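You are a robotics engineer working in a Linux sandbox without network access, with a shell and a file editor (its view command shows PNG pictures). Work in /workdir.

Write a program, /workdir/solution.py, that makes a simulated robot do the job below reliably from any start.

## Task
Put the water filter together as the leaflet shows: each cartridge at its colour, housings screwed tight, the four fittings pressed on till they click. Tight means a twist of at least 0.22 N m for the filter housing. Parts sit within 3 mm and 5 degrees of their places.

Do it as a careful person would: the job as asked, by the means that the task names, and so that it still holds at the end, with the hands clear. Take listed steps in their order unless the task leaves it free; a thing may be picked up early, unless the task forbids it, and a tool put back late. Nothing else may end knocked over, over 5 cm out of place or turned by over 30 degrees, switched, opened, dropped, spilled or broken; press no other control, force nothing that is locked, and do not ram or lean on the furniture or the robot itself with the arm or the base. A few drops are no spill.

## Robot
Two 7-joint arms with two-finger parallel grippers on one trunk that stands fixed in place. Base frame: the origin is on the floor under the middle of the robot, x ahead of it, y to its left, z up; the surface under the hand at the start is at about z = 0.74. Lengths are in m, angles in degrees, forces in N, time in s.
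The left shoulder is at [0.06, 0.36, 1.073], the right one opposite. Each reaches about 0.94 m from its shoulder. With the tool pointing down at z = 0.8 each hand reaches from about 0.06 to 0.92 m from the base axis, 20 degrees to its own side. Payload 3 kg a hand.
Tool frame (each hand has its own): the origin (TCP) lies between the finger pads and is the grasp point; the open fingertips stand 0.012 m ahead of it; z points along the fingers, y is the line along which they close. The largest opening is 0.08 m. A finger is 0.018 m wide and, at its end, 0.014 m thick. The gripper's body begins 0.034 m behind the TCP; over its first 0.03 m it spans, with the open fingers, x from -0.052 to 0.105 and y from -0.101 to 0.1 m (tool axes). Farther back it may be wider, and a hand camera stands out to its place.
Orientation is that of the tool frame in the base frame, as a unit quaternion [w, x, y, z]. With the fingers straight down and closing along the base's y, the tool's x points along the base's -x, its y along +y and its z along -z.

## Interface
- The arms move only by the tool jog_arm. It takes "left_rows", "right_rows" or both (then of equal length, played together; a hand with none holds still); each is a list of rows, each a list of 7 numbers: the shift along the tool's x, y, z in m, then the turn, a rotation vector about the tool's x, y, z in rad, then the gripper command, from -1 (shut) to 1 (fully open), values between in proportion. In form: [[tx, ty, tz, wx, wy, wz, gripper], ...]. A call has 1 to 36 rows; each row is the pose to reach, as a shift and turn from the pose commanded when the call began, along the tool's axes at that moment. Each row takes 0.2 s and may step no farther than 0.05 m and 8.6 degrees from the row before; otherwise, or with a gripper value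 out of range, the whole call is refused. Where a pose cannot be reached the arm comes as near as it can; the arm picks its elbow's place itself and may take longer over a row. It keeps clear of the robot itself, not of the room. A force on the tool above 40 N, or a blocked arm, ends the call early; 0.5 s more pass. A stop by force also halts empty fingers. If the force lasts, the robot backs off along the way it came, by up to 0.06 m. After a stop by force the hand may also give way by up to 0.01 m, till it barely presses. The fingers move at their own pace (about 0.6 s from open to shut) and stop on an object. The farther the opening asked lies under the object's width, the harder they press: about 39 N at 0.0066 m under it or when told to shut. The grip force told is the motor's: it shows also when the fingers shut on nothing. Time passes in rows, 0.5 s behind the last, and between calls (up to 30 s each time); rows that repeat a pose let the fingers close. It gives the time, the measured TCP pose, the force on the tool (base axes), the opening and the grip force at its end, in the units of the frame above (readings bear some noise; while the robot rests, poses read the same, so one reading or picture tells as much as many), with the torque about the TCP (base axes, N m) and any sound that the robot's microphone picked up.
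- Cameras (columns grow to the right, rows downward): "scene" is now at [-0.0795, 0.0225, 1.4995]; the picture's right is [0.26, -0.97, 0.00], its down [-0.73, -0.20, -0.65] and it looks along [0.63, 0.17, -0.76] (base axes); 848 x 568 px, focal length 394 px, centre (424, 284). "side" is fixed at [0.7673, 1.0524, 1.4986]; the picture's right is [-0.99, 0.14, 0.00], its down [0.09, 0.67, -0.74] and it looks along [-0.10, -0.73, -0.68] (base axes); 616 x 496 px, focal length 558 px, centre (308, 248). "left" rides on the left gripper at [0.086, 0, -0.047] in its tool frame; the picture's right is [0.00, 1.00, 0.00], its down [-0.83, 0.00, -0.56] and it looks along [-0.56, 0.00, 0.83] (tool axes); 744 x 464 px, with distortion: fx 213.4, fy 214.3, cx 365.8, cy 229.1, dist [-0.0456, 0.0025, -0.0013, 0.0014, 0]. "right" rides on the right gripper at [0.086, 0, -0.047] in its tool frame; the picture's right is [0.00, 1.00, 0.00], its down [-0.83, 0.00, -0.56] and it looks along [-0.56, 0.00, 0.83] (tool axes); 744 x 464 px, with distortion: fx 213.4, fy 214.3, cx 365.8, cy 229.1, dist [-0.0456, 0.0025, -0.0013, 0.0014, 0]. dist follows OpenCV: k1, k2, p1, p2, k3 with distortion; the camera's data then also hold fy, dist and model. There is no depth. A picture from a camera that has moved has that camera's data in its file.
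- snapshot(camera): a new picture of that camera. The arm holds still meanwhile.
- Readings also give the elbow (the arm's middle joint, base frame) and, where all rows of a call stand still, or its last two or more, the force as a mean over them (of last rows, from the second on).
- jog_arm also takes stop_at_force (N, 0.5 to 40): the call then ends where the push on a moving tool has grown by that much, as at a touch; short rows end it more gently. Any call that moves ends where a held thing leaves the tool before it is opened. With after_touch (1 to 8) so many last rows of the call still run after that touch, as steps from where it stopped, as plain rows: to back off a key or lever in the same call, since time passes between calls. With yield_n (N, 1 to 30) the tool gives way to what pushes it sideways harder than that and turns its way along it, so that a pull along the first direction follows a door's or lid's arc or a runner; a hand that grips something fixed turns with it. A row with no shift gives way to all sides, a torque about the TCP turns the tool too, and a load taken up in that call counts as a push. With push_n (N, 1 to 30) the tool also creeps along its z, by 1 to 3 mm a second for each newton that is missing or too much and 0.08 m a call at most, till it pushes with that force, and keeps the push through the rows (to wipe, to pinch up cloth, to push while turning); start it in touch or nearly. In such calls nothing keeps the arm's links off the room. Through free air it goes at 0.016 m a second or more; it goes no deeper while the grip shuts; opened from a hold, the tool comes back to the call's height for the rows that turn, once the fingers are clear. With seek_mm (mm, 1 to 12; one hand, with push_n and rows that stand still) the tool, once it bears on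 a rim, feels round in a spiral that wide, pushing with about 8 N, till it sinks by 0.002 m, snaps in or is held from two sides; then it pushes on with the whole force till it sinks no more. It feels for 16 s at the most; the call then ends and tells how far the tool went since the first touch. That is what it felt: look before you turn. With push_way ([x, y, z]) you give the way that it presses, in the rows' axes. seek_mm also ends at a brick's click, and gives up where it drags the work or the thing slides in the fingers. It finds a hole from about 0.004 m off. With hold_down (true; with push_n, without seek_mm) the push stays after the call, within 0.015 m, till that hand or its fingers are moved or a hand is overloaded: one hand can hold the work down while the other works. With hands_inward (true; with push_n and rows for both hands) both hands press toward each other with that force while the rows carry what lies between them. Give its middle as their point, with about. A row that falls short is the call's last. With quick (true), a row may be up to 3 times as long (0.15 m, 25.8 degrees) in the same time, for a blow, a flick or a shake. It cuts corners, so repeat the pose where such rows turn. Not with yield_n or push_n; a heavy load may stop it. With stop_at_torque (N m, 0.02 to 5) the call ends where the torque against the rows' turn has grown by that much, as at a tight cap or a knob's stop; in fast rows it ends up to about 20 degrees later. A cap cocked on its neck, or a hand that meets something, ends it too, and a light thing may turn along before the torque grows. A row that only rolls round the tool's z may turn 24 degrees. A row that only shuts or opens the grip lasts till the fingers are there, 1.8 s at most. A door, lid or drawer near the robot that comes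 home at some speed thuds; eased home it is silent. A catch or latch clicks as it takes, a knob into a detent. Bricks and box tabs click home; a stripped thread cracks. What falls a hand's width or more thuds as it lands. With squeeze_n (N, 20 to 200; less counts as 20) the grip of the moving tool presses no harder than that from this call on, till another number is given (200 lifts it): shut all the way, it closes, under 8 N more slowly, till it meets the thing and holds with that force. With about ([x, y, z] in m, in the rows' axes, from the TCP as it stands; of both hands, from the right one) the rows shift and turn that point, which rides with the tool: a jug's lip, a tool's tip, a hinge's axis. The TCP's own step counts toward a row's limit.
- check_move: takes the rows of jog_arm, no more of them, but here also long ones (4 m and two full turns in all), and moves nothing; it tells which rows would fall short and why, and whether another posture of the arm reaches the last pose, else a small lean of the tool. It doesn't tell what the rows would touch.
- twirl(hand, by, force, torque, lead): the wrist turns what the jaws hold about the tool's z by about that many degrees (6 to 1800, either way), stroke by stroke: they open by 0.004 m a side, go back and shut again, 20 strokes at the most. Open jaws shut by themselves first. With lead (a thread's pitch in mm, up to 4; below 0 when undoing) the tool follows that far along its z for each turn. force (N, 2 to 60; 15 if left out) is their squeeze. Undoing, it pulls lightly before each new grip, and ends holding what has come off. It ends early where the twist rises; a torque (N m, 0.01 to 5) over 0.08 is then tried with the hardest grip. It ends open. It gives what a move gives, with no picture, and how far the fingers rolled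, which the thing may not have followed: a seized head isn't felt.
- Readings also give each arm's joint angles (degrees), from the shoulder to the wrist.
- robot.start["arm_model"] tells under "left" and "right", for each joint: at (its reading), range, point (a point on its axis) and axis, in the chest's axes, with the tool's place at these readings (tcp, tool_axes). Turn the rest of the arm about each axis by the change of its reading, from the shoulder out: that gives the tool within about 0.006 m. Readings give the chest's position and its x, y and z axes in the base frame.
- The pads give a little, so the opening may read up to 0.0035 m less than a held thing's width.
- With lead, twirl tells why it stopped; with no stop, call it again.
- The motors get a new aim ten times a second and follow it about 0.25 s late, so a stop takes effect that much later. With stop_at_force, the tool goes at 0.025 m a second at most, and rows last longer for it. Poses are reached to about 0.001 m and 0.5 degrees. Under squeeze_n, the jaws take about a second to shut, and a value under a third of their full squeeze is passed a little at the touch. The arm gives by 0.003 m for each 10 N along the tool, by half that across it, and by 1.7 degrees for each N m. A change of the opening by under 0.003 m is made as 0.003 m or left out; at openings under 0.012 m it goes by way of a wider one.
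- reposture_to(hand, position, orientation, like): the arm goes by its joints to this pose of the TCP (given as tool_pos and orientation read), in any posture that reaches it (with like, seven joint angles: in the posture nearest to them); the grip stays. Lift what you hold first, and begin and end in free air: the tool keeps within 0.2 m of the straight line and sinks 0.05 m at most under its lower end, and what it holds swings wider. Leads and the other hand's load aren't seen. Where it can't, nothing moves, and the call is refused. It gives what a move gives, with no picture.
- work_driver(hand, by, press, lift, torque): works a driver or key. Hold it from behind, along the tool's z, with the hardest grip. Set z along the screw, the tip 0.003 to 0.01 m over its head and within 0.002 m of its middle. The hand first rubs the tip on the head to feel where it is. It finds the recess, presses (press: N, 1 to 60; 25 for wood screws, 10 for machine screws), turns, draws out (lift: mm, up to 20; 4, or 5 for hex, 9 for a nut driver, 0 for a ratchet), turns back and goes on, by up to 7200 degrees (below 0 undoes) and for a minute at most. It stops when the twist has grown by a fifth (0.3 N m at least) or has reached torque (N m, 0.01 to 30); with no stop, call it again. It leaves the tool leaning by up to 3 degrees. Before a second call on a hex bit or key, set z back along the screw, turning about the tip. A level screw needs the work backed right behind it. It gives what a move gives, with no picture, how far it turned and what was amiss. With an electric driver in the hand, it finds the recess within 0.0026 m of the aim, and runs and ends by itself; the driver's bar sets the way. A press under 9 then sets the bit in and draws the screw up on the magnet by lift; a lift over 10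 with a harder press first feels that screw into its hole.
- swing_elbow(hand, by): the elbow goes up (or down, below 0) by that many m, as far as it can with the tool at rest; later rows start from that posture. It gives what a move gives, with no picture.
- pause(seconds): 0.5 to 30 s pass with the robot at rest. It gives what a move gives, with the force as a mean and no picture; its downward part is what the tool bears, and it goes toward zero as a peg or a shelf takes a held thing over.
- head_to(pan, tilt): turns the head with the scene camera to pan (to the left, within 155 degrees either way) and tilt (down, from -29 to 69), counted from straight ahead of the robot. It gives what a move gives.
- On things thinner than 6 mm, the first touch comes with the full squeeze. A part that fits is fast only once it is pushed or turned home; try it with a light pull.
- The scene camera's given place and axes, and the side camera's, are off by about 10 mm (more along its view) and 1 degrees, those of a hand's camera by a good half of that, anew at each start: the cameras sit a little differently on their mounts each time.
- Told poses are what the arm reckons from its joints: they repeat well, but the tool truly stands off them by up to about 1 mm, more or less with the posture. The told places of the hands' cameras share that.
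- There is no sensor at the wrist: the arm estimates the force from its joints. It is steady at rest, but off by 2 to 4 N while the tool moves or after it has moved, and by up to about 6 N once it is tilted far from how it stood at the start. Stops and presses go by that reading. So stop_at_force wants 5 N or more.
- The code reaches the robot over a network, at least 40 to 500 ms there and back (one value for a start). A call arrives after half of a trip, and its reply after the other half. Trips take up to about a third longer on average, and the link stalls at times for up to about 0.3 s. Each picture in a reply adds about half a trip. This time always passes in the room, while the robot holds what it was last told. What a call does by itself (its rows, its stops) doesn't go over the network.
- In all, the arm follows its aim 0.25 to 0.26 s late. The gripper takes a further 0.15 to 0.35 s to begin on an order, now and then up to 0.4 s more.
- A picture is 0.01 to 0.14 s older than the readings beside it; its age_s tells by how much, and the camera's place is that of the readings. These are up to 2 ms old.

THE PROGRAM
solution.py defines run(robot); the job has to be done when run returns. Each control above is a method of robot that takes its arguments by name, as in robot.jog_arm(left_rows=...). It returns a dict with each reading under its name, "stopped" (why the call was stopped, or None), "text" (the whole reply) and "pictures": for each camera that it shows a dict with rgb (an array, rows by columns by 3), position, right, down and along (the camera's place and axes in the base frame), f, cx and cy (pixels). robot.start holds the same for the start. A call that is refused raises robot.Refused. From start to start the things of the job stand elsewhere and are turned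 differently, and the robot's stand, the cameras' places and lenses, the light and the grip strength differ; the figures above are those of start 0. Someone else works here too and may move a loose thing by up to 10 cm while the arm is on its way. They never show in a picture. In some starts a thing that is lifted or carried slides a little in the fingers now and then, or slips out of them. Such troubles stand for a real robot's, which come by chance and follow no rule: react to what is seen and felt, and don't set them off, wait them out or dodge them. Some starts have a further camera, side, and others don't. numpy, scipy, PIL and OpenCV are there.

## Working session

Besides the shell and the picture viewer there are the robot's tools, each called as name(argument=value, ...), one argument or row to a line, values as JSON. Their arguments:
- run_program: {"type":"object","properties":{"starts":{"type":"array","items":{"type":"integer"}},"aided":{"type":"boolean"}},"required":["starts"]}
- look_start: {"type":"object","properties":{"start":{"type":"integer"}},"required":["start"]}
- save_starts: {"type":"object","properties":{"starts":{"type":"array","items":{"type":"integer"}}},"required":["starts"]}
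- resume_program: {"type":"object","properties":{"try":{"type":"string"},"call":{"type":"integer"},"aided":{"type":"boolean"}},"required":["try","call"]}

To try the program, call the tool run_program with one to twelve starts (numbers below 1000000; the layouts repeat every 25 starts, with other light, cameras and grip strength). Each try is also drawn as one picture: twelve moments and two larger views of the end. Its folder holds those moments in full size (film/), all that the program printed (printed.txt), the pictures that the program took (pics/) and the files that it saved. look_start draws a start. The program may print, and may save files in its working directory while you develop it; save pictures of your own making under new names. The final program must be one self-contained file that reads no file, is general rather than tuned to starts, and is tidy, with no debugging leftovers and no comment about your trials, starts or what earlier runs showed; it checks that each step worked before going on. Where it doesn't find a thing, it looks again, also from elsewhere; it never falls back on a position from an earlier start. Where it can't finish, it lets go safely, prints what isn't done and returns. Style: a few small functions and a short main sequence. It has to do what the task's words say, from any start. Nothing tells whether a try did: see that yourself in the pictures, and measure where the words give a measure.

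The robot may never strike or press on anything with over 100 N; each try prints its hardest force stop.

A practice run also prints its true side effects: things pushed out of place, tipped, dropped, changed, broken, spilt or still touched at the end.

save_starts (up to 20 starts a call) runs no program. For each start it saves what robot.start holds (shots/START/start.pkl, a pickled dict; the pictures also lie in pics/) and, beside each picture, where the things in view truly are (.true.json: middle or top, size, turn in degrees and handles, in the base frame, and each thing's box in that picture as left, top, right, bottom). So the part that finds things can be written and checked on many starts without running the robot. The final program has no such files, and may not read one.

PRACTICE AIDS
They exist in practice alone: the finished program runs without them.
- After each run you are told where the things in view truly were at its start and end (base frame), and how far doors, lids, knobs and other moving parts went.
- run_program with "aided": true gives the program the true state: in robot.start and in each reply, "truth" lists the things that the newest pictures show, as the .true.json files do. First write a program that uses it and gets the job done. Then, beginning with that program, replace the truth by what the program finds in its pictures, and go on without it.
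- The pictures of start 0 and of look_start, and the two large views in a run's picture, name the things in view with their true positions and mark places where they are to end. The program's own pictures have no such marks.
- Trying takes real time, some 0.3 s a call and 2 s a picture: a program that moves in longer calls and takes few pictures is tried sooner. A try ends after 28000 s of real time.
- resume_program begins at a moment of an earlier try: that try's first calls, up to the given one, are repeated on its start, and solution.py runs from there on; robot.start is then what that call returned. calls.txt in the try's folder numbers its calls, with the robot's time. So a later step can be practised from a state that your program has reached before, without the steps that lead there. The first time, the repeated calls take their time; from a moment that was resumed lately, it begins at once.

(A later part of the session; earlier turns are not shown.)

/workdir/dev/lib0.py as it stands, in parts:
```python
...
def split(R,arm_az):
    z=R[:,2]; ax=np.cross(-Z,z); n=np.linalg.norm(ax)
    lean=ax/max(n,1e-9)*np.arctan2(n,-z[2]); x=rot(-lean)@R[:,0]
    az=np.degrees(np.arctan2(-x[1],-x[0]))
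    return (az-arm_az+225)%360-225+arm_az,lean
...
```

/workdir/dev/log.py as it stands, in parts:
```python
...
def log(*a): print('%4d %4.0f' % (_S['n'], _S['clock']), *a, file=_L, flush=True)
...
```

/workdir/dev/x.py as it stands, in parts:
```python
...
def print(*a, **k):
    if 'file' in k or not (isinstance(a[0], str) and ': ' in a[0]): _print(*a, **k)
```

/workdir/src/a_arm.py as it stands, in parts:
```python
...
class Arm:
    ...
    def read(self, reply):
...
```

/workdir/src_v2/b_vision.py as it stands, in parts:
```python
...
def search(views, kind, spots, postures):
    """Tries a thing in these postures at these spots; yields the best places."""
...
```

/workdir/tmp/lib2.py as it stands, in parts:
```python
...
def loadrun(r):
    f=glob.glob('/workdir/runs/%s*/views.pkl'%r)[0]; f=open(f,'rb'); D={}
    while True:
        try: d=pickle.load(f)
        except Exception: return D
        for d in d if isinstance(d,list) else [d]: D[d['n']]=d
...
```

```bash
cd /workdir; cat src/d_find.py dev/log.py dev/drop.py dev/x.py; cat mk.sh lg.sh lf.sh
```

```text
# ---------------------------------------------------------------- finding things

MOUNT_SPREAD = np.array([0.008] * 3 + [0.012] * 3)
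OVERVIEWS = np.array([[0.58, 0.36, 1.06, 0, 0], [0.5, 0.2, 1.1, -45, 0], [0.6, 0.5, 1.1, -60, 10]])
# Poses in the base's frame.
CALIBRATION = [(-0.05, 0.03, 0.146, 0, -10), (0.05, 0.03, 0.146, -180, -10), (0, -0.02, 0.146, -90, 10)]
LOOKOUTS = [(0, 0.1, 0.2, -90, 0), (-0.28, 0.06, 0.21, -90, 0), (0.26, 0.11, 0.2, -90, -5), (0.26, 0.03, 0.2, -30, 10),
            (0.2, 0.22, 0.2, -60, -10), (-0.1, 0.2, 0.2, -120, -10), (-0.25, 0.05, 0.24, -160, 0)]


def uncovered(job, view, but=None):
    """A picture without the fingers, the load and the fitted parts, but for those under one seat."""
    clouds = [part.kind.cloud(job.seat(part)) for part in job.parts if part.fitted and part.seat[:2] != but]
    return view.without(view.fingers + clouds + ([job.load.part.kind.cloud(job.load.place(job.arm))] if job.load else []))


def search_base(job, view, middle, reach):
    postures = BASE.standing(UP * (job.table + BASE.rest), range(0, 360, 3))
    for place in search([view], BASE, grid(middle, reach, BASE.grain), postures):
        return place if support([view], BASE.shape, place, BASE.grain)[0] > BASE.least else None


def find_base(job):
    """Looks for the base from high up."""
    for pose in OVERVIEWS:
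        travel(job, pose)
        view = job.look()
        view = view.without(view.fingers)
        place = search_base(job, view, pose, 0.45)
        if place is not None:
            job.base = place
            return view
    raise Trouble("the base is not in sight")


def calibrate(job):
    """Fits the hand camera's mount and the base's place together, from several sides."""
    for _ in range(3):
        job.mount[:] = 0
        views = [find_base(job)]
        for pose in CALIBRATION:
            travel(job, job.over_base(pose))
            views.append(uncovered(job, job.look()))
            job.base = refine(views, BASE.shape, job.base, [0.02, 0.02, 0.002, 3, 0, 0], (14, 10, 6, 3, 2, 1.5), MOUNT_SPREAD)
        if abs(job.base[2] - BASE.rest - TABLE) < 0.003:
            job.base[2] = TABLE + BASE.rest
        job.base = refine(views, BASE.shape, job.base, [0.02, 0.02, 0, 3, 0, 0], (2, 1.5, 1.5), MOUNT_SPREAD)
        job.bench, job.table = job.base, job.base[2] - BASE.rest
        if min(support([view], BASE.shape, job.base)[0] for view in views) > 0.25:
            return views
    raise Trouble("the pictures of the base do not agree")


def sight_base(job, view):
    """Follows the base in a new picture; False if it has moved by more than a little or is not in view."""
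    known, view = job.base, uncovered(job, view)
    for attempt in range(2):
        guess = search_base(job, view, known, 0.15) if attempt else known
        if guess is not None:
            freedom = np.array([0.001, 0.001, 0, 0.3, 0, 0]) * (10 if attempt else 1)
            place = refine([view], BASE.shape, guess, freedom, (8, 5, 3, 2, 1.5, 1.5))
            if support([view], BASE.shape, place, least_seen=0.3)[0] > 0.22:
                job.base = place
                return np.linalg.norm((place - known)[:4] * [1, 1, 1, 0.003]) < 0.008
    if not job.load:
        view = uncovered(job, find_base(job))
        job.base = refine([view], BASE.shape, job.base, [0.01, 0.01, 0, 3, 0, 0], (6, 3, 2, 1.5))
    return False


def match(job, kind, views, guess, any_posture=False):
    """Fits a part near a guess; gives how well the pictures bear it out, and its place."""
    shape, views = kind.shape_at(guess), [view.without(view.fingers) for view in views]
    freedom = np.array([0.004, 0.004, 0.004, 8 * kind.keyed, 8, 8])
    level = freedom * [1, 1, 0, 1, 0, 0]
    place = refine(views, shape, guess, freedom if any_posture else level, (6, 4, 2, 1.5, 1.5))
    foot = max(-shape.rims[:, 2].min(), 0)
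    for z in job.table + np.array([kind.rest, foot, foot + BOARD.rest, foot + BASE.rest]):
        if any_posture and tilt_of(place) < (3 if kind is SEAL else 7) and abs(place[2] - z) < 0.002:
            place = refine(views, shape, np.r_[place[:2], z, place[3], 0, 0], level, (2, 1.5))
            break
    scores = [support([view], shape, place)[0] for view in views]
    return (np.median(scores) if any_posture else max(scores)) * possible(job, kind, place), place


def possible(job, kind, place):
    """Whether a part at this place stays out of the table and the base."""
    x, y, z = ((kind.cloud(place) - job.base[:3]) @ place_axes(job.base)).T
    return (z > np.where((np.abs(x) < 0.175) & (np.abs(y) < 0.042), -0.005, -0.004 - BASE.rest)).all()


def sight(job, part, views, guesses, any_posture=False):
    """Takes the best of some guesses as the place of a part; False if the pictures bear none out."""
    matches = [match(job, part.kind, views, guess, any_posture) for guess in guesses]
    score, place = max(matches, key=lambda pair: pair[0], default=(0, None))
    if score > part.kind.least:
        part.place, part.lost = place, False
        part.home = part.home if part.touched else place
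    return score > part.kind.least


def candidates(job, part, views, middle, reach, postures):
    """The likeliest places of a part round a point, but for those that other things take up."""
    ports = [BASE.shape.rims[:, :3][BASE.shape.rims[:, 1] * sign > 0] for sign in (1, -1)] + [circle(*TAP, 0, 0.012)]
    clouds = [placed(port, job.base) for port in ports]
    clouds += [other.kind.cloud(other.place) for other in job.loose(part) if part.touched and not other.kind.rest]
    views = [uncovered(job, view, part.seat and part.seat[:2]).without(clouds) for view in views]
    spots = grid(middle, reach, part.kind.grain)
    x, y = ((spots - job.bench[:2]) @ place_axes(job.bench)[:2, :2]).T
    guesses = itertools.islice(search(views, part.kind, spots[(np.abs(x) < 0.55) & (y > -0.13)], postures), 10)
    return [guess for guess in guesses
            if all(np.linalg.norm((guess - other.place)[:2]) > 0.02 for other in job.loose(part))][:4]


def spot(job, part, views, middle, reach, postures, any_posture=False):
    return sight(job, part, views, candidates(job, part, views, middle, reach, postures), any_posture)


def spot_laid_out(job, part, views):
    """Searches for a part as it is laid out. The elbow and the spout stand in line with the knob and the stopper."""
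    kind, row = part.kind, {other.kind: other.place for other in job.loose() if not other.touched}
    if not kind.keyed:
        return spot(job, part, views, job.base, 0.55, kind.standing(UP * (job.table + kind.rest)))
    guide = STOPPER if kind is ELBOW else ELBOW
    if KNOB not in row or guide not in row:
        return False
    yaw = bearing(row[guide] - row[KNOB])
    job.board.place = BOARD.standing([*(row[guide][:3] - FITTINGS[guide] * heading(yaw))[:2], job.table + BOARD.rest], [yaw])[0]
    if kind is ELBOW:
        return spot(job, part, views, job.holder(kind), 0.004, kind.standing(UP * (job.table + kind.rest), [yaw + 90]))
    part.place = part.home = kind.standing(job.holder(kind), [yaw + 90])[0]
    part.lost = False  # it is looked at when its turn comes
    return True


def survey(job, views):
    """Goes from lookout to lookout till all parts are found that the hand has not had yet."""
    wanted = sorted((part for part in job.parts if not part.touched), key=lambda part: part.kind.keyed)
    for part in wanted:
        part.lost = True
    for count, pose in enumerate(LOOKOUTS, 1):
        travel(job, job.over_base(pose))
        views.append(job.look())
        if count >= 3:
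            wanted = [part for part in wanted if not spot_laid_out(job, part, views)]
            if not wanted:
                return
    for part in wanted:
        if not spot_laid_out(job, part, views):
            hunt(job, part)


def views_round(job, point, height, count):
    """Takes pictures of a point from several sides."""
    outward = (point[:3] - job.arm.shoulder) * [1, 1, 0]
    above, front = point[:3] - unit(outward) * max(np.linalg.norm(outward) - 0.68, 0), heading(job.bench[3] + 90)
    above += front * max(0.03, 0.06 - (above - job.bench[:3]) @ front)
    poses = np.array([[*above[:2], job.table + height, azimuth, 0] for azimuth in AZIMUTHS])
    costs = np.minimum(pose_costs(job, poses, None, job.arm.width), 1000)
    for _ in range(count):
        pose = poses[costs.argmin()]
        costs += 30 * np.maximum(1 - np.abs(wrapped(AZIMUTHS - pose[3])) / 80, 0)
        travel(job, pose)
        yield job.look()


def inspect(job, part, guess):
    """Settles by close pictures from three sides whether a part is near a guess, and how it lies."""
    kind, middle = part.kind, part.kind.cloud(guess).mean(0)
    views = list(views_round(job, middle, 0.18, 3))
    tilts = (0, 15, 30, 45, 60, 75) if kind is SEAL else (0, 75, 90, 105)
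    postures = kind.resting(job.table + np.arange(0, 0.055, 0.006), tilts, 8)
    if kind.posts[0][2] > 0.04:
        postures = postures[place_axes(postures)[:, :, 2] @ place_axes(guess)[:, 2] > 0.85]
    return spot(job, part, views, middle, 0.024, postures, any_posture=True)


def hunt(job, part):
    """Looks for a part that may lie anyhow: round where it was last, then from the lookouts."""
    def views():
        if part.place is not None:
            yield from views_round(job, part.place, 0.26, 2)
        for pose in LOOKOUTS:
            travel(job, job.over_base(pose))
            yield job.look()

    tilts = (0, 30, 55) if part.kind is SEAL else (0, 90)
    part.lost, postures = True, part.kind.resting(job.table + np.array([0, 0.017, 0.036]), tilts, 8)
    for view in views():
        if part.kind is SPOUT and any(follow_spout(job, part, view, in_port) for in_port in (False, True)):
            return
        for guess in candidates(job, part, [view], view.eye, 0.36, postures):
            if match(job, part.kind, [view], guess)[0] > part.kind.least and inspect(job, part, guess):
                return
    raise Trouble("it is not in sight")


def follow_spout(job, part, view, in_port):
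    """The spout mirrors its surroundings: its stem is placed by the holder or port, and the picture tells its yaw."""
    if not in_port:
        follow(job, job.board, view)
    turns = np.arange(-180, 180, 5)
    places = SPOUT.standing(job.socket(part) if in_port else job.holder(SPOUT), part.place[3] + turns)
    scores = support([view.without(view.fingers)], SPOUT.shape_at(places[0]), places)
    unturned = scores[np.abs(turns) <= 20].max() > max(scores.max() - 0.1, SPOUT.least)
    if scores.max() > SPOUT.least:
        part.place, part.lost = places[np.abs(turns).argmin() if unturned else scores.argmax()], False
    return scores.max() > SPOUT.least


def follow(job, part, view):
    """Finds a part again in a new picture, where it was or near there."""
    known = part.place
    if part.kind is SPOUT and upright(known):
        return follow_spout(job, part, view, known[2] > job.base[2])
    turns = range(-40, 41, 10) if part.kind.keyed else [0]
    postures = np.array([[0, 0, known[2], known[3] + turn, *known[4:]] for turn in turns])
    return sight(job, part, [view], [known]) or spot(job, part, [view], known, 0.13, postures)


def slid(place, arm, slides):
    """The place of the load after it has slid (ahead, sideways, up), pitched and rolled between the jaws."""
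    ahead, side, pivot = heading(arm.pose[3]), heading(arm.pose[3] + 90), arm.position + PINCH * arm.axes[:, 2]
    turns = slides[:, 3:] @ [side, ahead]
    origins = np.einsum("nij,nj->ni", turned(np.radians(turns)), place[:3] - pivot + slides[:, :3] @ [ahead, side, UP])
    return np.c_[pivot + origins, np.full(len(slides), place[3]), place[4:] + turns[:, :2]]


def sight_load(job, view):
    """Measures how the load sits in the jaws; False if it has slid."""
    arm, load, kind = job.arm, job.load, job.load.part.kind
    if arm.width < 0.002:
        raise Trouble("the hand is empty")
    known, spread, shape = load.place(arm), np.array(kind.slides), Shape(kind.shape.cylinders, kind.glints)
    crown = placed(np.vstack([circle(0, 0, 0.107, 0.018), circle(0, 0, 0.095, 0.02)]), known)  # it mirrors the hand
    views = [view.without([crown] if kind is HOUSING else view.fingers if kind in (SEAL, STOPPER, ELBOW, KNOB) else [])]
    steps = np.array(list(itertools.product([-1.5, 0, 1.5], [0], np.arange(-15, 4) / 3, np.arange(-12, 13) / 3,
                                            np.arange(-4, 5) * 0.75)))
    steps = np.unique(steps * (spread > 0), axis=0)
    guesses = slid(known, arm, steps * spread)
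    scores = support(views, shape, guesses, 0.002, least_seen=0.4) - 0.003 * (steps ** 2).sum(1)
    places = [known] + [refine(views, shape, guess, slid(guess, arm, np.diag(spread)) - guess)
                        for guess in [known, *guesses[np.argsort(-scores)[:2]]]]
    scores = support(views, shape, places, least_seen=0.4) + [0.12, 0.03, 0, 0]
    place = places[scores.argmax()]
    if scores.max() < kind.least:
        raise Trouble("it sits askew in the hand")
    if np.linalg.norm((place - known) * [1, 1, 1, 0, 0.0005, 0.0005]) < 0.0025:
        return True
    load.origin, load.axes = (place[:3] - arm.position) @ arm.axes, arm.axes.T @ place_axes(place)
    return False

# ================= development logging (not part of the final program)
import pickle, functools, traceback, time
np.set_printoptions(precision=4, suppress=True, linewidth=200)
_L = open('log.txt', 'w'); _V = open('views.pkl', 'wb'); _S = dict(n=0, snaps=[], truth=None, job=None, clock=0, seen={}, part=None)
def log(*a): print('%4d %4.0f' % (_S['n'], _S['clock']), *a, file=_L, flush=True)
def r3(x, k=3): return np.round(np.asarray(x, float), k).tolist()
def pl(p): return '[%.4f %.4f %.4f %.0f %.0f %.0f]' % tuple(p)
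class _R:
    def __init__(s, r): s.r, s.start, s.Refused = r, r.start, r.Refused
    def __getattr__(s, k):
        def f(**kw):
            o = getattr(s.r, k)(**kw); _S['n'] += 1; _S['clock'] = o.get('clock', _S['clock']); _S['last'] = o
            h = [l for l in o.get('text', '').splitlines() if l.startswith('heard')]
            st = (o.get('stopped') or '').split('hand): ')[-1]
            if h or (st and not ('stop_at_force' in kw and 'changed' in st) and 'torque' not in st): log('  !!', {a: b for a, b in kw.items() if 'rows' not in a}, st[:40], h, r3(o.get('left_tool_pos', [])), o.get('left_ft_force'), o.get('left_gripper_width'))
            return o
        return f
NAMES = {'seal': 'housing seal', 'housing': 'filter housing', 'yellow cartridge': 'sediment', 'black cartridge': 'carbon', 'green cartridge': 'mineral', 'base': 'filter base'}
CEN = {'elbow': [.0055, 0, .018], 'spout': [.0165, 0, .054], 'base': [-.004, 0, -.009], 'seal': [0, 0, 0], 'housing': [0, 0, .054], 'stopper': [0, 0, .0135], 'knob': [0, 0, .0095]}
def true_of(kind, p):
    T = [t for t in _S['truth'] or [] if NAMES.get(kind.name, kind.name) in t['name']]
    if not T: return ''
    c = placed(np.array(CEN.get(kind.name, [0, 0, .045])), p)
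    t = min(T, key=lambda t: np.linalg.norm(t['centre'] - c))
    return 'err %s%s tilt %s' % (r3((c - t['centre']) * 1000, 1), ' yaw %.1f' % wrapped(p[3] - t['yaw'] - (180 if kind is BASE else 270)) if kind.keyed else '', t['tilt'])
_look = Job.look
def _look2(job):
    v = _look(job); o = _S['last']; _S['job'] = job; _S['truth'] = o.get('truth'); v.n = _S['n']; P = _S['part']
    pickle.dump(dict(o['pictures']['left'], rgb=cv2.imencode('.png', o['pictures']['left']['rgb'])[1], board=job.board.place, n=_S['n'], tool=(job.arm.position, job.arm.axes), w=job.arm.width, truth=o.get('truth'), mount=job.mount.copy(), base=job.base, bench=job.bench, part=P and P.kind.name,
                            place=P and P.place, load=job.load.place(job.arm) if job.load else None,
                            parts=[dict(vars(p), kind=p.kind.name) for p in job.parts], held=job.load and dict(vars(job.load), part=job.parts.index(job.load.part))), _V); _V.flush()
    for t in o.get('truth') or []:
        old = _S['seen'].setdefault(t['name'], [])
        if not any(np.linalg.norm(np.array(t['centre']) - c) < .004 for c in old):
            if len(old) >= (3 if 'housing' in t['name'] else 1) and not (P and P.touched and not P.lost and NAMES.get(P.kind.name, P.kind.name) in t['name']):
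                log('MOVED', t['name'], t['centre'], t['yaw'], t['tilt'], 'from', min(old, key=lambda c: np.linalg.norm(np.array(t['centre']) - c)))
            old.append(t['centre'])
    return v
Job.look = _look2
def wrap(name, after=None, before=None):
    f = globals()[name]
    @functools.wraps(f)
    def g(*a, **k):
        if before: before(*a, **k)
        t = time.process_time(); r = f(*a, **k); _S['dt'] = time.process_time() - t
        if after: after(r, *a, **k)
        return r
    globals()[name] = g
    for k in FITTERS:
        if FITTERS[k] is f: FITTERS[k] = g
def _sup(views, kind, p, **k): return r3([support([v.without(v.fingers)], kind.shape_at(p), p, **k)[0] for v in views][-3:], 2)
wrap('calibrate', lambda r, job: log('calibrated', job.mount, pl(job.base), true_of(BASE, job.base), _sup(r, BASE, job.base)))
def _sight(r, job, part, views, guesses, any_posture=False):
    p = part.place if r else guesses[0] if len(guesses) else None
    if p is None: return log('  sight', part.kind.name, 'NONE')
    if part.kind.rest or part is _S['part'] or not r or not _S['part']: log('  sight', part.kind.name, 'ok' if r else 'NO', pl(p), _sup(views, part.kind, p), true_of(part.kind, p) if part.kind is not BOARD else '')
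wrap('sight', _sight)
wrap('follow_spout', lambda r, job, part, v, port: log('  spout', r, port, pl(part.place), _sup([v], SPOUT, part.place), true_of(SPOUT, part.place)))
wrap('sight_base', lambda r, job, v: log('  base', 'ok' if r else 'SHIFTED', r3(job.base[:4], 4), _sup([uncovered(job, v)], BASE, job.base, least_seen=.3), true_of(BASE, job.base)))
wrap('plan', lambda r, job, part: log('  plan', r3(r.grip), 'pick', r3(r.pick(part)[3:], 0), r.spot is not None and pl(r.spot), 'swing %.0f' % r.pick_turn if part.kind.keyed else '', '%.0fs' % _S['dt']))
wrap('press', lambda r, arm, pose, force, *a: log('  press', force, 'left %.1f' % (r * 1000)))
wrap('feel', lambda r, arm, home, *a: log('  felt NOTHING') if r is None else np.abs(r - home).max() > 1e-5 and log('  felt at', r3([1000 * (r - home)[:3] @ heading(home[3] + t) for t in (0, 90)], 1)))
wrap('caught', lambda r, job, part: r and log('CAUGHT', part.seat))
_untw = Arm.untwist
def _untw2(arm): log('UNTWIST', arm.joints); _untw(arm); log('   now', arm.joints, r3(arm.pose))
Arm.untwist = _untw2
_play0 = Arm.play
def _play1(arm, poses, **k):
    _play0(arm, poses, **k); _S['jm'] = np.maximum(_S.get('jm', 0), np.abs(arm.joints))
    if arm.short: log('SHORT', traceback.extract_stack()[-5].name, traceback.extract_stack()[-6].name, r3(arm.pose, 2), 'for', r3(poses[-1], 2), r3(arm.joints, 0), [l for l in _S['last']['text'].splitlines() if 'out of reach' in l][0].split('can: ')[-1].replace(' (1 is at the shoulder)', '')[-90:])
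Arm.play = _play1
wrap('survey', None, lambda *a: log('SURVEY'))
wrap('take', lambda r, job, part, way: log('  taken', job.load.width, job.arm.width, 'dz %.1f' % (1000 * (job.load.origin - in_hand(way.grip)[0])[2])))
wrap('tighten', lambda r, *a: log('  tight', r, _S.pop('turn', 0)))
wrap('sight_seal', lambda r, job, part: log('  ring', r3((r - job.seat(part))[:3] * 1000, 1), r3(r[4:], 0), true_of(SEAL, r)))
wrap('sight_load', lambda r, job, v: log('  load', 'ok' if r else 'SLID', _S['before'], job.arm.width, '' if r else pl(job.load.place(job.arm)) + true_of(job.load.part.kind, job.load.place(job.arm))),
     lambda job, v: _S.update(before=(r3(support([v], job.load.part.kind.shape, job.load.place(job.arm), least_seen=.4), 2), true_of(job.load.part.kind, job.load.place(job.arm)))))
wrap('hunt', lambda r, job, part: log('  found', pl(part.place), '%.0fs' % _S['dt']), lambda job, part: log('HUNT', part.kind.name))
wrap('back_off', None, lambda job, part: log('TROUBLE', traceback.format_exc().splitlines()[-1][:70]))
wrap('find_base', None, lambda job: log('FIND BASE'))
wrap('install', None, lambda job, part: (_S.update(part=part), log('=====', part.kind.name, part.seat, r3(_S.pop('jm', [0] * 7)[:5:2], 0))))
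_install = install
def install(job, part):
    if part.kind.name.split()[-1] in SKIP: return
    try: _install(job, part)
    except Trouble as t: log('GIVEN UP', t); print(part.kind.name, t); part.lost = True; GO_ON or _raise(t)
SKIP = (); GO_ON = False
def _raise(t): raise t
_move = Arm.move
def _move2(arm, *g, **k):
    a = arm.pose; r = _move(arm, *g, **k)
    if 'push_n' in k: _S['turn'] = round(_S.get('turn', 0) + wrapped(a[3] - arm.pose[3]))
    if 'push_n' in k and (k['spin'] < 50 or not r): log('  stroke %.1f z %.4f' % (wrapped(a[3] - arm.pose[3]), arm.position[2]), r, _S['last']['left_ft_torque'][2])
    return r
Arm.move = _move2
_run = run
def restore(robot, d):
    job = Job(robot); job.mount[:] = d['mount']; job.base, job.bench = np.array(d['base']), np.array(d['bench']); job.board.place = None if d.get('board') is None else np.array(d['board']); K = {k.name: k for k, _ in sum(LEAFLET,[])}
    job.parts = [Part(**{k: K[x] if k == 'kind' else np.array(x) if k in ('place', 'home') and x is not None else x for k, x in p.items() if k != 'dropped'}) for p in d['parts']]
    if d['held']: job.load = Load(**{k: job.parts[x] if k == 'part' else x if k == 'width' else np.array(x) for k, x in d['held'].items()})
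    job.arm.jaws = -1 if d['held'] else job.arm.width / .04 - 1
    return job
def run(robot):
    try: _run(_R(robot))
    except Exception: log(traceback.format_exc()); print(traceback.format_exc()[-200:])
    if _S['job']: print('fitted', sum(p.fitted for p in _S['job'].parts))


# ---- dev only: lets parts fall on purpose to try the recovery
_rng = None; _align = align; _play = Arm.play
def align(job, part, way):
    global _rng
    _rng = _rng or np.random.default_rng(int(abs(job.bench[0]) * 1e7) + SEED)
    if not hasattr(part, 'dropped'):
        part.dropped = _rng.random() < DROP.get(part.kind.name.split()[-1], 0)
        _S['drop'] = int(_rng.integers(1, 30 if part.kind is SEAL else 45)) if part.dropped else None
    try: r = _align(job, part, way)
    except Trouble: _S['drop'] = None; raise
    if _S.get('drop'): _S['drop'] = 1; job.arm.go(job.arm.pose)
    return r
def _play2(arm, poses, **k):
    n = _S.get('drop')
    if n and n > len(poses): _S['drop'] = n - len(poses)
    elif n:
        _S['drop'] = None; poses = (list(poses) + [poses[-1]] * 4)[:n + 4]
        rows = [arm.row(p) for p in poses]
        for row in rows[n - 1:]: row[6] = (arm.width + .012) / .04 - 1
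        arm.read(arm.robot.jog_arm(left_rows=rows)); arm.aim, arm.aim_axes = arm.position, arm.axes
        _play(arm, [arm.pose]); log('DROPPED at', r3(arm.position)); arm.stopped = 'emulated: left the tool'; return
    _play(arm, poses, **k)
Arm.play = _play2
GO_ON = True; SEED = 1
DROP = {'seal': .6, 'cartridge': .45, 'housing': .45, 'stopper': .5, 'elbow': .35, 'knob': .5, 'spout': .5}
_print = print
def print(*a, **k):
    if 'file' in k or not (isinstance(a[0], str) and ': ' in a[0]): _print(*a, **k)
#!/bin/bash
cd /workdir; cat src/a_arm.py src/b_vision.py src/b2_parts.py src/c_plan.py src/d_find.py src/e_steps.py "$@" > solution.py; python -c "import ast;ast.parse(open('solution.py').read())"; wc -l solution.py
#!/bin/bash
sed -E 's/np.int64//g; s/, / /g; s/ +/ /g; s/stop_at_//; s/cartridge/cart/' /workdir/runs/$1*/log.txt | cut -c1-${2:-150}
#!/bin/bash
# condensed log from a section on: lf.sh RUN PATTERN [width]
./lg.sh $1 ${3:-160} | awk -v p="$2" '$0~p{f=1} f' | awk '/ press 8/{if(s=="") s=$1" press8:"; s=s" "$NF; next} {if(s!=""){print s}; s=""; print} END{if(s!="")print s}' | grep -v 'MOVED.*board'
```

```bash
cd /workdir; ls runs | tail -16; cat tmp/nr2.py tmp/map.py tmp/lib2.py tmp/mkres.py dev/x6.py; cat tmp/nr3.py
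```

```text
042_start33
043_start33
044_start54
044_start56
044_start58
044_start63
044_start64
044_start66
044_start68
044_start69
044_start70
044_start71
044_start72
044_start74
045_start72
046_start72
exec(open('tmp/lib2.py').read())
C=pickle.load(open('tmp/noroom.pkl','rb'))
for i in map(int,sys.argv[1:]):
    r,n,idx,place,ds=C[i]; job=mkjob(ds[-1]); part=job.parts[idx]; part.place=place; part.lost=False; kind=part.kind
    t0=time.time(); pick,turns=grip_costs(job,part,place,kind.play); put=grip_costs(job,part,job.target(part),RELEASE)[0]
    sp=spare_places(job,part)
    print(i,kind.name,'pick',{tuple(np.round(g[:3],3).tolist()):round(c) for g,c in zip(kind.all_grips,pick) if c<999},'seat pitches',[g[1] for g,c in zip(kind.all_grips,put) if c<999][-2:],'spots',len(sp))
    try: w=plan(job,part); print('   PLAN',w.grip,w.pick(part)[3:].round(),w.spot,'%.0fs'%(time.time()-t0))
    except Trouble as e:
      for g in kind.all_grips:
        turns = np.array([0]) if kind.keyed else AZIMUTHS + bearing(place[4:]) - place[3]
        poses,slant=grasp_poses(np.array([kind.spun(place,t) if t else place for t in turns]),g); fair=(slant<.35)&(np.abs(poses[:,4])<60)
        if not fair.any() or g[1] not in(50,90): continue
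        P=poses[fair]; posts=job.posts(part); L=links_at(job.arm,P)
        M=np.c_[clearance(job,hand_at(P,BODY),posts),clearance(job,L,posts)-LINK,clearance(job,hand_at(P,finger_points(g[5]+kind.play)),posts),.7194-np.linalg.norm(L[:,0]-job.arm.shoulder,axis=1)]
        k=M.min(1).argmax(); print('     ',g[:3],P[k,3:].round(),'body,link,finger,spare',(M[k]*1000).round(),'roll %.0f'%wrapped(P[k,3]-bearing(P[k,:3]-job.arm.shoulder)+45))
exec(open('tmp/lib2.py').read())
C=pickle.load(open('tmp/noroom.pkl','rb')); ims=[]
for i in map(int,sys.argv[1:]):
    r,n,idx,place,ds=C[i]; job=mkjob(ds[-1]); part=job.parts[idx]; part.place=place; part.lost=False; kind=part.kind
    im=np.full((330,760,3),255,np.uint8); P=lambda p:tuple((((np.r_[p[:2],0]-job.bench[:3])@place_axes(job.bench))[:2]*[-800,800]+[380,90]).astype(int).tolist())
    for x,y,rr,t in job.posts(part): cv2.circle(im,P([x,y]),int(rr*800),(0,0,0) if t>.8 else (160,160,160),1)
    for q in kind.cloud(place): cv2.circle(im,P(q),1,(0,0,255),-1)
    for s in free_spots(job,part): cv2.circle(im,P(s),5,(0,160,0),-1)
    cv2.circle(im,P(job.arm.shoulder),int(.65*800),(255,0,0),1)
    cv2.putText(im,'%d %s %s z%.3f t%.0f'%(i,r,kind.name,place[2],tilt_of(place)),(5,15),0,.5,(0,0,0)); ims.append(im)
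sheet(ims,2)
import pickle,glob,time,sys,os,json
os.environ['OPENBLAS_NUM_THREADS']='1'
exec(''.join(open(f).read() for f in sorted(glob.glob('/workdir/src/*.py'),key=lambda f:f.replace('b2','bz'))))
np.set_printoptions(precision=4,suppress=True,linewidth=170)
KINDS={k.name:k for k,_ in sum(LEAFLET,[])}
class FA:
    def __init__(s,d): s.position,s.axes=d['tool']; s.width=d['w']; s.shoulder=np.array([.06,.36,1.073]); s.aim,s.aim_axes=s.position,s.axes
    unwound=Arm.unwound; pose=Arm.pose
def mk(d,m=None):
    if d['rgb'].ndim<3: d=dict(d,rgb=cv2.imdecode(d['rgb'],1))
    v=View(d,FA(d),d['mount'].copy() if m is None else m); v.d=d; return v
def loadrun(r):
    f=glob.glob('/workdir/runs/%s*/views.pkl'%r)[0]; f=open(f,'rb'); D={}
    while True:
        try: d=pickle.load(f)
        except Exception: return D
        for d in d if isinstance(d,list) else [d]: D[d['n']]=d
def mkjob(d):
    job=Job.__new__(Job); job.arm=FA(d); job.mount=d['mount']; job.base=d['base']; job.bench=d['bench']; job.table=.74
    job.parts=[Part(**{k:x for k,x in dict(p,kind=KINDS[p['kind']]).items() if k in Part.__dataclass_fields__}) for p in d['parts']]
    job.board=Part(BOARD,d.get('board')); job.load=d['held'] and Load(**{k:x for k,x in dict(d['held'],part=job.parts[d['held']['part']]).items() if k!='source'}); return job
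def draw(v,items,k=3,crop=None,size=130):
    im=cv2.resize((v.rgb*(.6+.4*v.free[...,None])).astype(np.uint8)[...,::-1],None,fx=k,fy=k,interpolation=cv2.INTER_CUBIC)
    for o,p in items:
        e,pt=o.outline((v.eye-p[:3])@place_axes(p)); e=placed(e,p); mid,inw=v.normals(e); f,ok=v.trace(e,pt,1.5)
        for q,n,g in zip(mid,inw,ok):
            P=lambda q:tuple(np.round((q+.5)*k-.5).astype(int).clip(-9999,9999).tolist())
            cv2.circle(im,P(q),1,(0,255,0) if g.any() else (255,0,255),-1)
    if crop is not None:
        c=(v.pixels(np.array(crop))*k).astype(int); s=int(size*k)//2; im=np.pad(im,((s,s),(s,s),(0,0))); c=np.clip(c,0,np.array(im.shape[1::-1])-2*s); im=im[c[1]:c[1]+2*s,c[0]:c[0]+2*s]
    return im[::-1,::-1].copy()
def sheet(ims,cols,f='/workdir/tmp/a.png'):
    ims=list(ims)
    while len(ims)%cols: ims.append(ims[0]*0)
    cv2.imwrite(f,np.vstack([np.hstack(ims[i:i+cols]) for i in range(0,len(ims),cols)]))
def layout(s):
    T={}
    for f in glob.glob(f'/workdir/shots/{s}/pics/*.true.json'):
        for t in json.load(open(f))['things']: T[(t['name'],tuple(t['centre']))]=t
    T=list(T.values()); job=Job.__new__(Job); job.arm=FA(dict(tool=(np.array([.5,.4,1.]),tool_axes(np.zeros(5))),w=.08)); job.table=.74; job.load=None
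    b=[t for t in T if t['name']=='filter base'][0]; job.base=job.bench=np.array([*(b['centre'][:2]+.004*heading(b['yaw']+180)[:2]),.774,b['yaw']+180,0,0])
    N={'seal':'housing seal','housing':'filter housing','yellow cartridge':'sediment','black cartridge':'carbon','green cartridge':'mineral'}
    job.parts=[]
    for k,_ in sum(LEAFLET,[]):
        t=[t for t in T if N.get(k.name,k.name) in t['name']][0]; T.remove(t); yaw=wrapped(t['yaw']+270) if k.keyed else 0
        p=np.array([*(t['centre'][:2]-{'elbow':.0055,'spout':.0165}.get(k.name,0)*heading(yaw)[:2]),.74+k.rest,yaw,0,0]); p=k.standing(p,[yaw])[0]; p[:2]-=.0056*heading(yaw)[:2]*(k is SPOUT); job.parts.append(Part(k,p,p))
    st,el=[q.place for q in job.parts if q.kind in(STOPPER,ELBOW)]; job.board=Part(BOARD,np.r_[(st+el)[:2]/2,.748,bearing(el-st),0,0])
    return job
"""mkres.py RUN N -> dev/state.py holding the job state at snapshot N"""
import sys,pickle,glob,numpy as np
exec(open('/workdir/tmp/lib2.py').read()); D=loadrun(sys.argv[1])
d=D[int(sys.argv[2])]
def cv(x):
    if isinstance(x,np.ndarray): return x.tolist()
    if isinstance(x,dict): return {k:cv(v) for k,v in x.items()}
    if isinstance(x,(list,tuple)): return [cv(v) for v in x]
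    if isinstance(x,np.generic): return x.item()
    return x
open('/workdir/dev/state.py','w').write('\nSTATE = %r\n'%cv({k:d.get(k) for k in('mount','base','bench','parts','held','board')}))

def run(robot):
    robot = _R(robot); job = restore(robot, STATE); arm = job.arm
    part = job.load.part
    home = job.load.pose_for(job.target(part)); ah, sd = heading(home[3]), heading(home[3] + 90)
    def show(tag):
        o = _S['last']; f = np.array(o['left_ft_force']); job.look()
        t = [t for t in _S['truth'] if t['name'] == 'spout'][0]; b = [t for t in _S['truth'] if t['name'] == 'filter base']
        d = (np.array(t['centre']) - arm.position) * 1000
        print(tag, 'hand', r3([(arm.position - home[:3]) @ v * 1000 for v in (ah, sd, UP)], 1), 'p %.1f' % pose_of(arm.position, arm.axes)[4], 'spout', r3([d @ ah, d @ sd, d[2]], 1), t['tilt'], r3(np.array(t['size']) * 1000, 0), 'F', r3([f @ ah, f @ sd, f[2]], 1), b and b[0]['centre'][:2])
    arm.go(lifted(home, .028)); show('start')
    for a, s in FEELERS[:11] + [(.0045, 0), (.003, .0013), (.003, -.0013), (.0045, .0013), (.0045, -.0013), (.006, 0)]:
        pose = home + np.r_[a * ah + s * sd, 0, 0]
        arm.go(lifted(pose, .019), speed=.05)
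        left = press(arm, pose, 8, .012); show('%.1f %.1f' % (a * 1000, s * 1000))
        if left < .008: break
        arm.go(lifted(arm.pose, .019 - left), speed=.05)
exec(open('tmp/lib2.py').read())
C=pickle.load(open('tmp/noroom.pkl','rb'))
for i in map(int,sys.argv[1:]):
    r,n,idx,place,ds=C[i]; job=mkjob(ds[-1]); part=job.parts[idx]; part.place=place; part.lost=False; kind=part.kind
    print(i,kind.name,'seat',{g[1]:round(c) for g,c in zip(kind.all_grips.tolist(),grip_costs(job,part,job.target(part),RELEASE)[0]) if c<999 and g[1]>25})
    for place in (place,np.r_[placed(0.09 * UP, place), 0, place[4:] * (1 - 180 / tilt_of(place))]):
      for g in kind.all_grips:
        if g[1] not in (35,40,50): continue
        turns = np.array([0]) if kind.keyed else AZIMUTHS + bearing(place[4:]) - place[3]
        poses,slant=grasp_poses(np.array([kind.spun(place,t) if t else place for t in turns]),g); fair=(slant<.35)&(np.abs(poses[:,4])<60)
        if not fair.any(): continue
        P=poses[fair]; posts=job.posts(part); L=links_at(job.arm,P)
        M=np.c_[clearance(job,hand_at(P,BODY),posts),clearance(job,L,posts)-LINK,clearance(job,hand_at(P,finger_points(g[5]+kind.play)),posts),.7194-np.linalg.norm(L[:,0]-job.arm.shoulder,axis=1)]
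        k=M.min(1).argmax(); print('     ',g[:3],P[k,3:].round(),'body,link,finger,spare',(M[k]*1000).round(),'roll %.0f bend %.2f leaf %.0f'%(wrapped(P[k,3]-bearing(P[k,:3]-job.arm.shoulder)+45),wrist_bends(job.arm,P,L[:,0])[k],leaflet_costs(job,P)[k]))
```

```bash
cd /workdir; sed -i '/free_spots/d' tmp/map.py; for r in 044_start64 044_start69 044_start72; do ./lg.sh $r | grep -n "found\|no room" | head -2; done
cat > tmp/addc.py <<'E'
exec(open('tmp/lib2.py').read())
import re
C=pickle.load(open('tmp/noroom.pkl','rb')); print(len(C)); C=C[:21]
for r,name in (('044_start64','elbow'),('044_start69','stopper'),('044_start72','spout')):
    L=open('runs/%s/log.txt'%r).read().splitlines(); k=[i for i,l in enumerate(L) if 'no room' in l][0]; l=[l for l in L[:k] if ' found ' in l][-1]
    n=int(l.split()[0]); D=loadrun(r); d=D[max(m for m in D if m<=n)]; idx=[i for i,p in enumerate(d['parts']) if p['kind']==name][0]
    place=np.array(re.search(r'\[(.*)\]',l).group(1).split(),float); C.append((r,n,idx,place,[d])); print(len(C)-1,r,n,place)
pickle.dump(C,open('tmp/noroom.pkl','wb'))
E
python tmp/addc.py; python tmp/map.py 2 17 18 19 20 21 22 23
```

```text
40: 82 138 found [0.6638 0.3996 0.7472 0 -6 9] 7s
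195: 533 914 found [0.7001 0.4742 0.7466 169 -83 2] 7s
166: 455 769 found [0.7624 0.5526 0.7480 0 0 0] 3s
187: 503 844 found [0.7647 0.5522 0.7460 0 -2 -5] 3s
280: 676 1108 found [0.7679 0.7076 0.7522 395 64 60] 13s
281: 676 1108 TROUBLE <run_path>.Trouble: the hand finds no room
21
21 044_start64 533 [  0.7001   0.4742   0.7466 169.     -83.       2.    ]
22 044_start69 560 [  0.7229   0.4444   0.7451  32.     -45.      61.    ]
23 044_start72 676 [  0.7679   0.7076   0.7522 395.      64.      60.    ]
```

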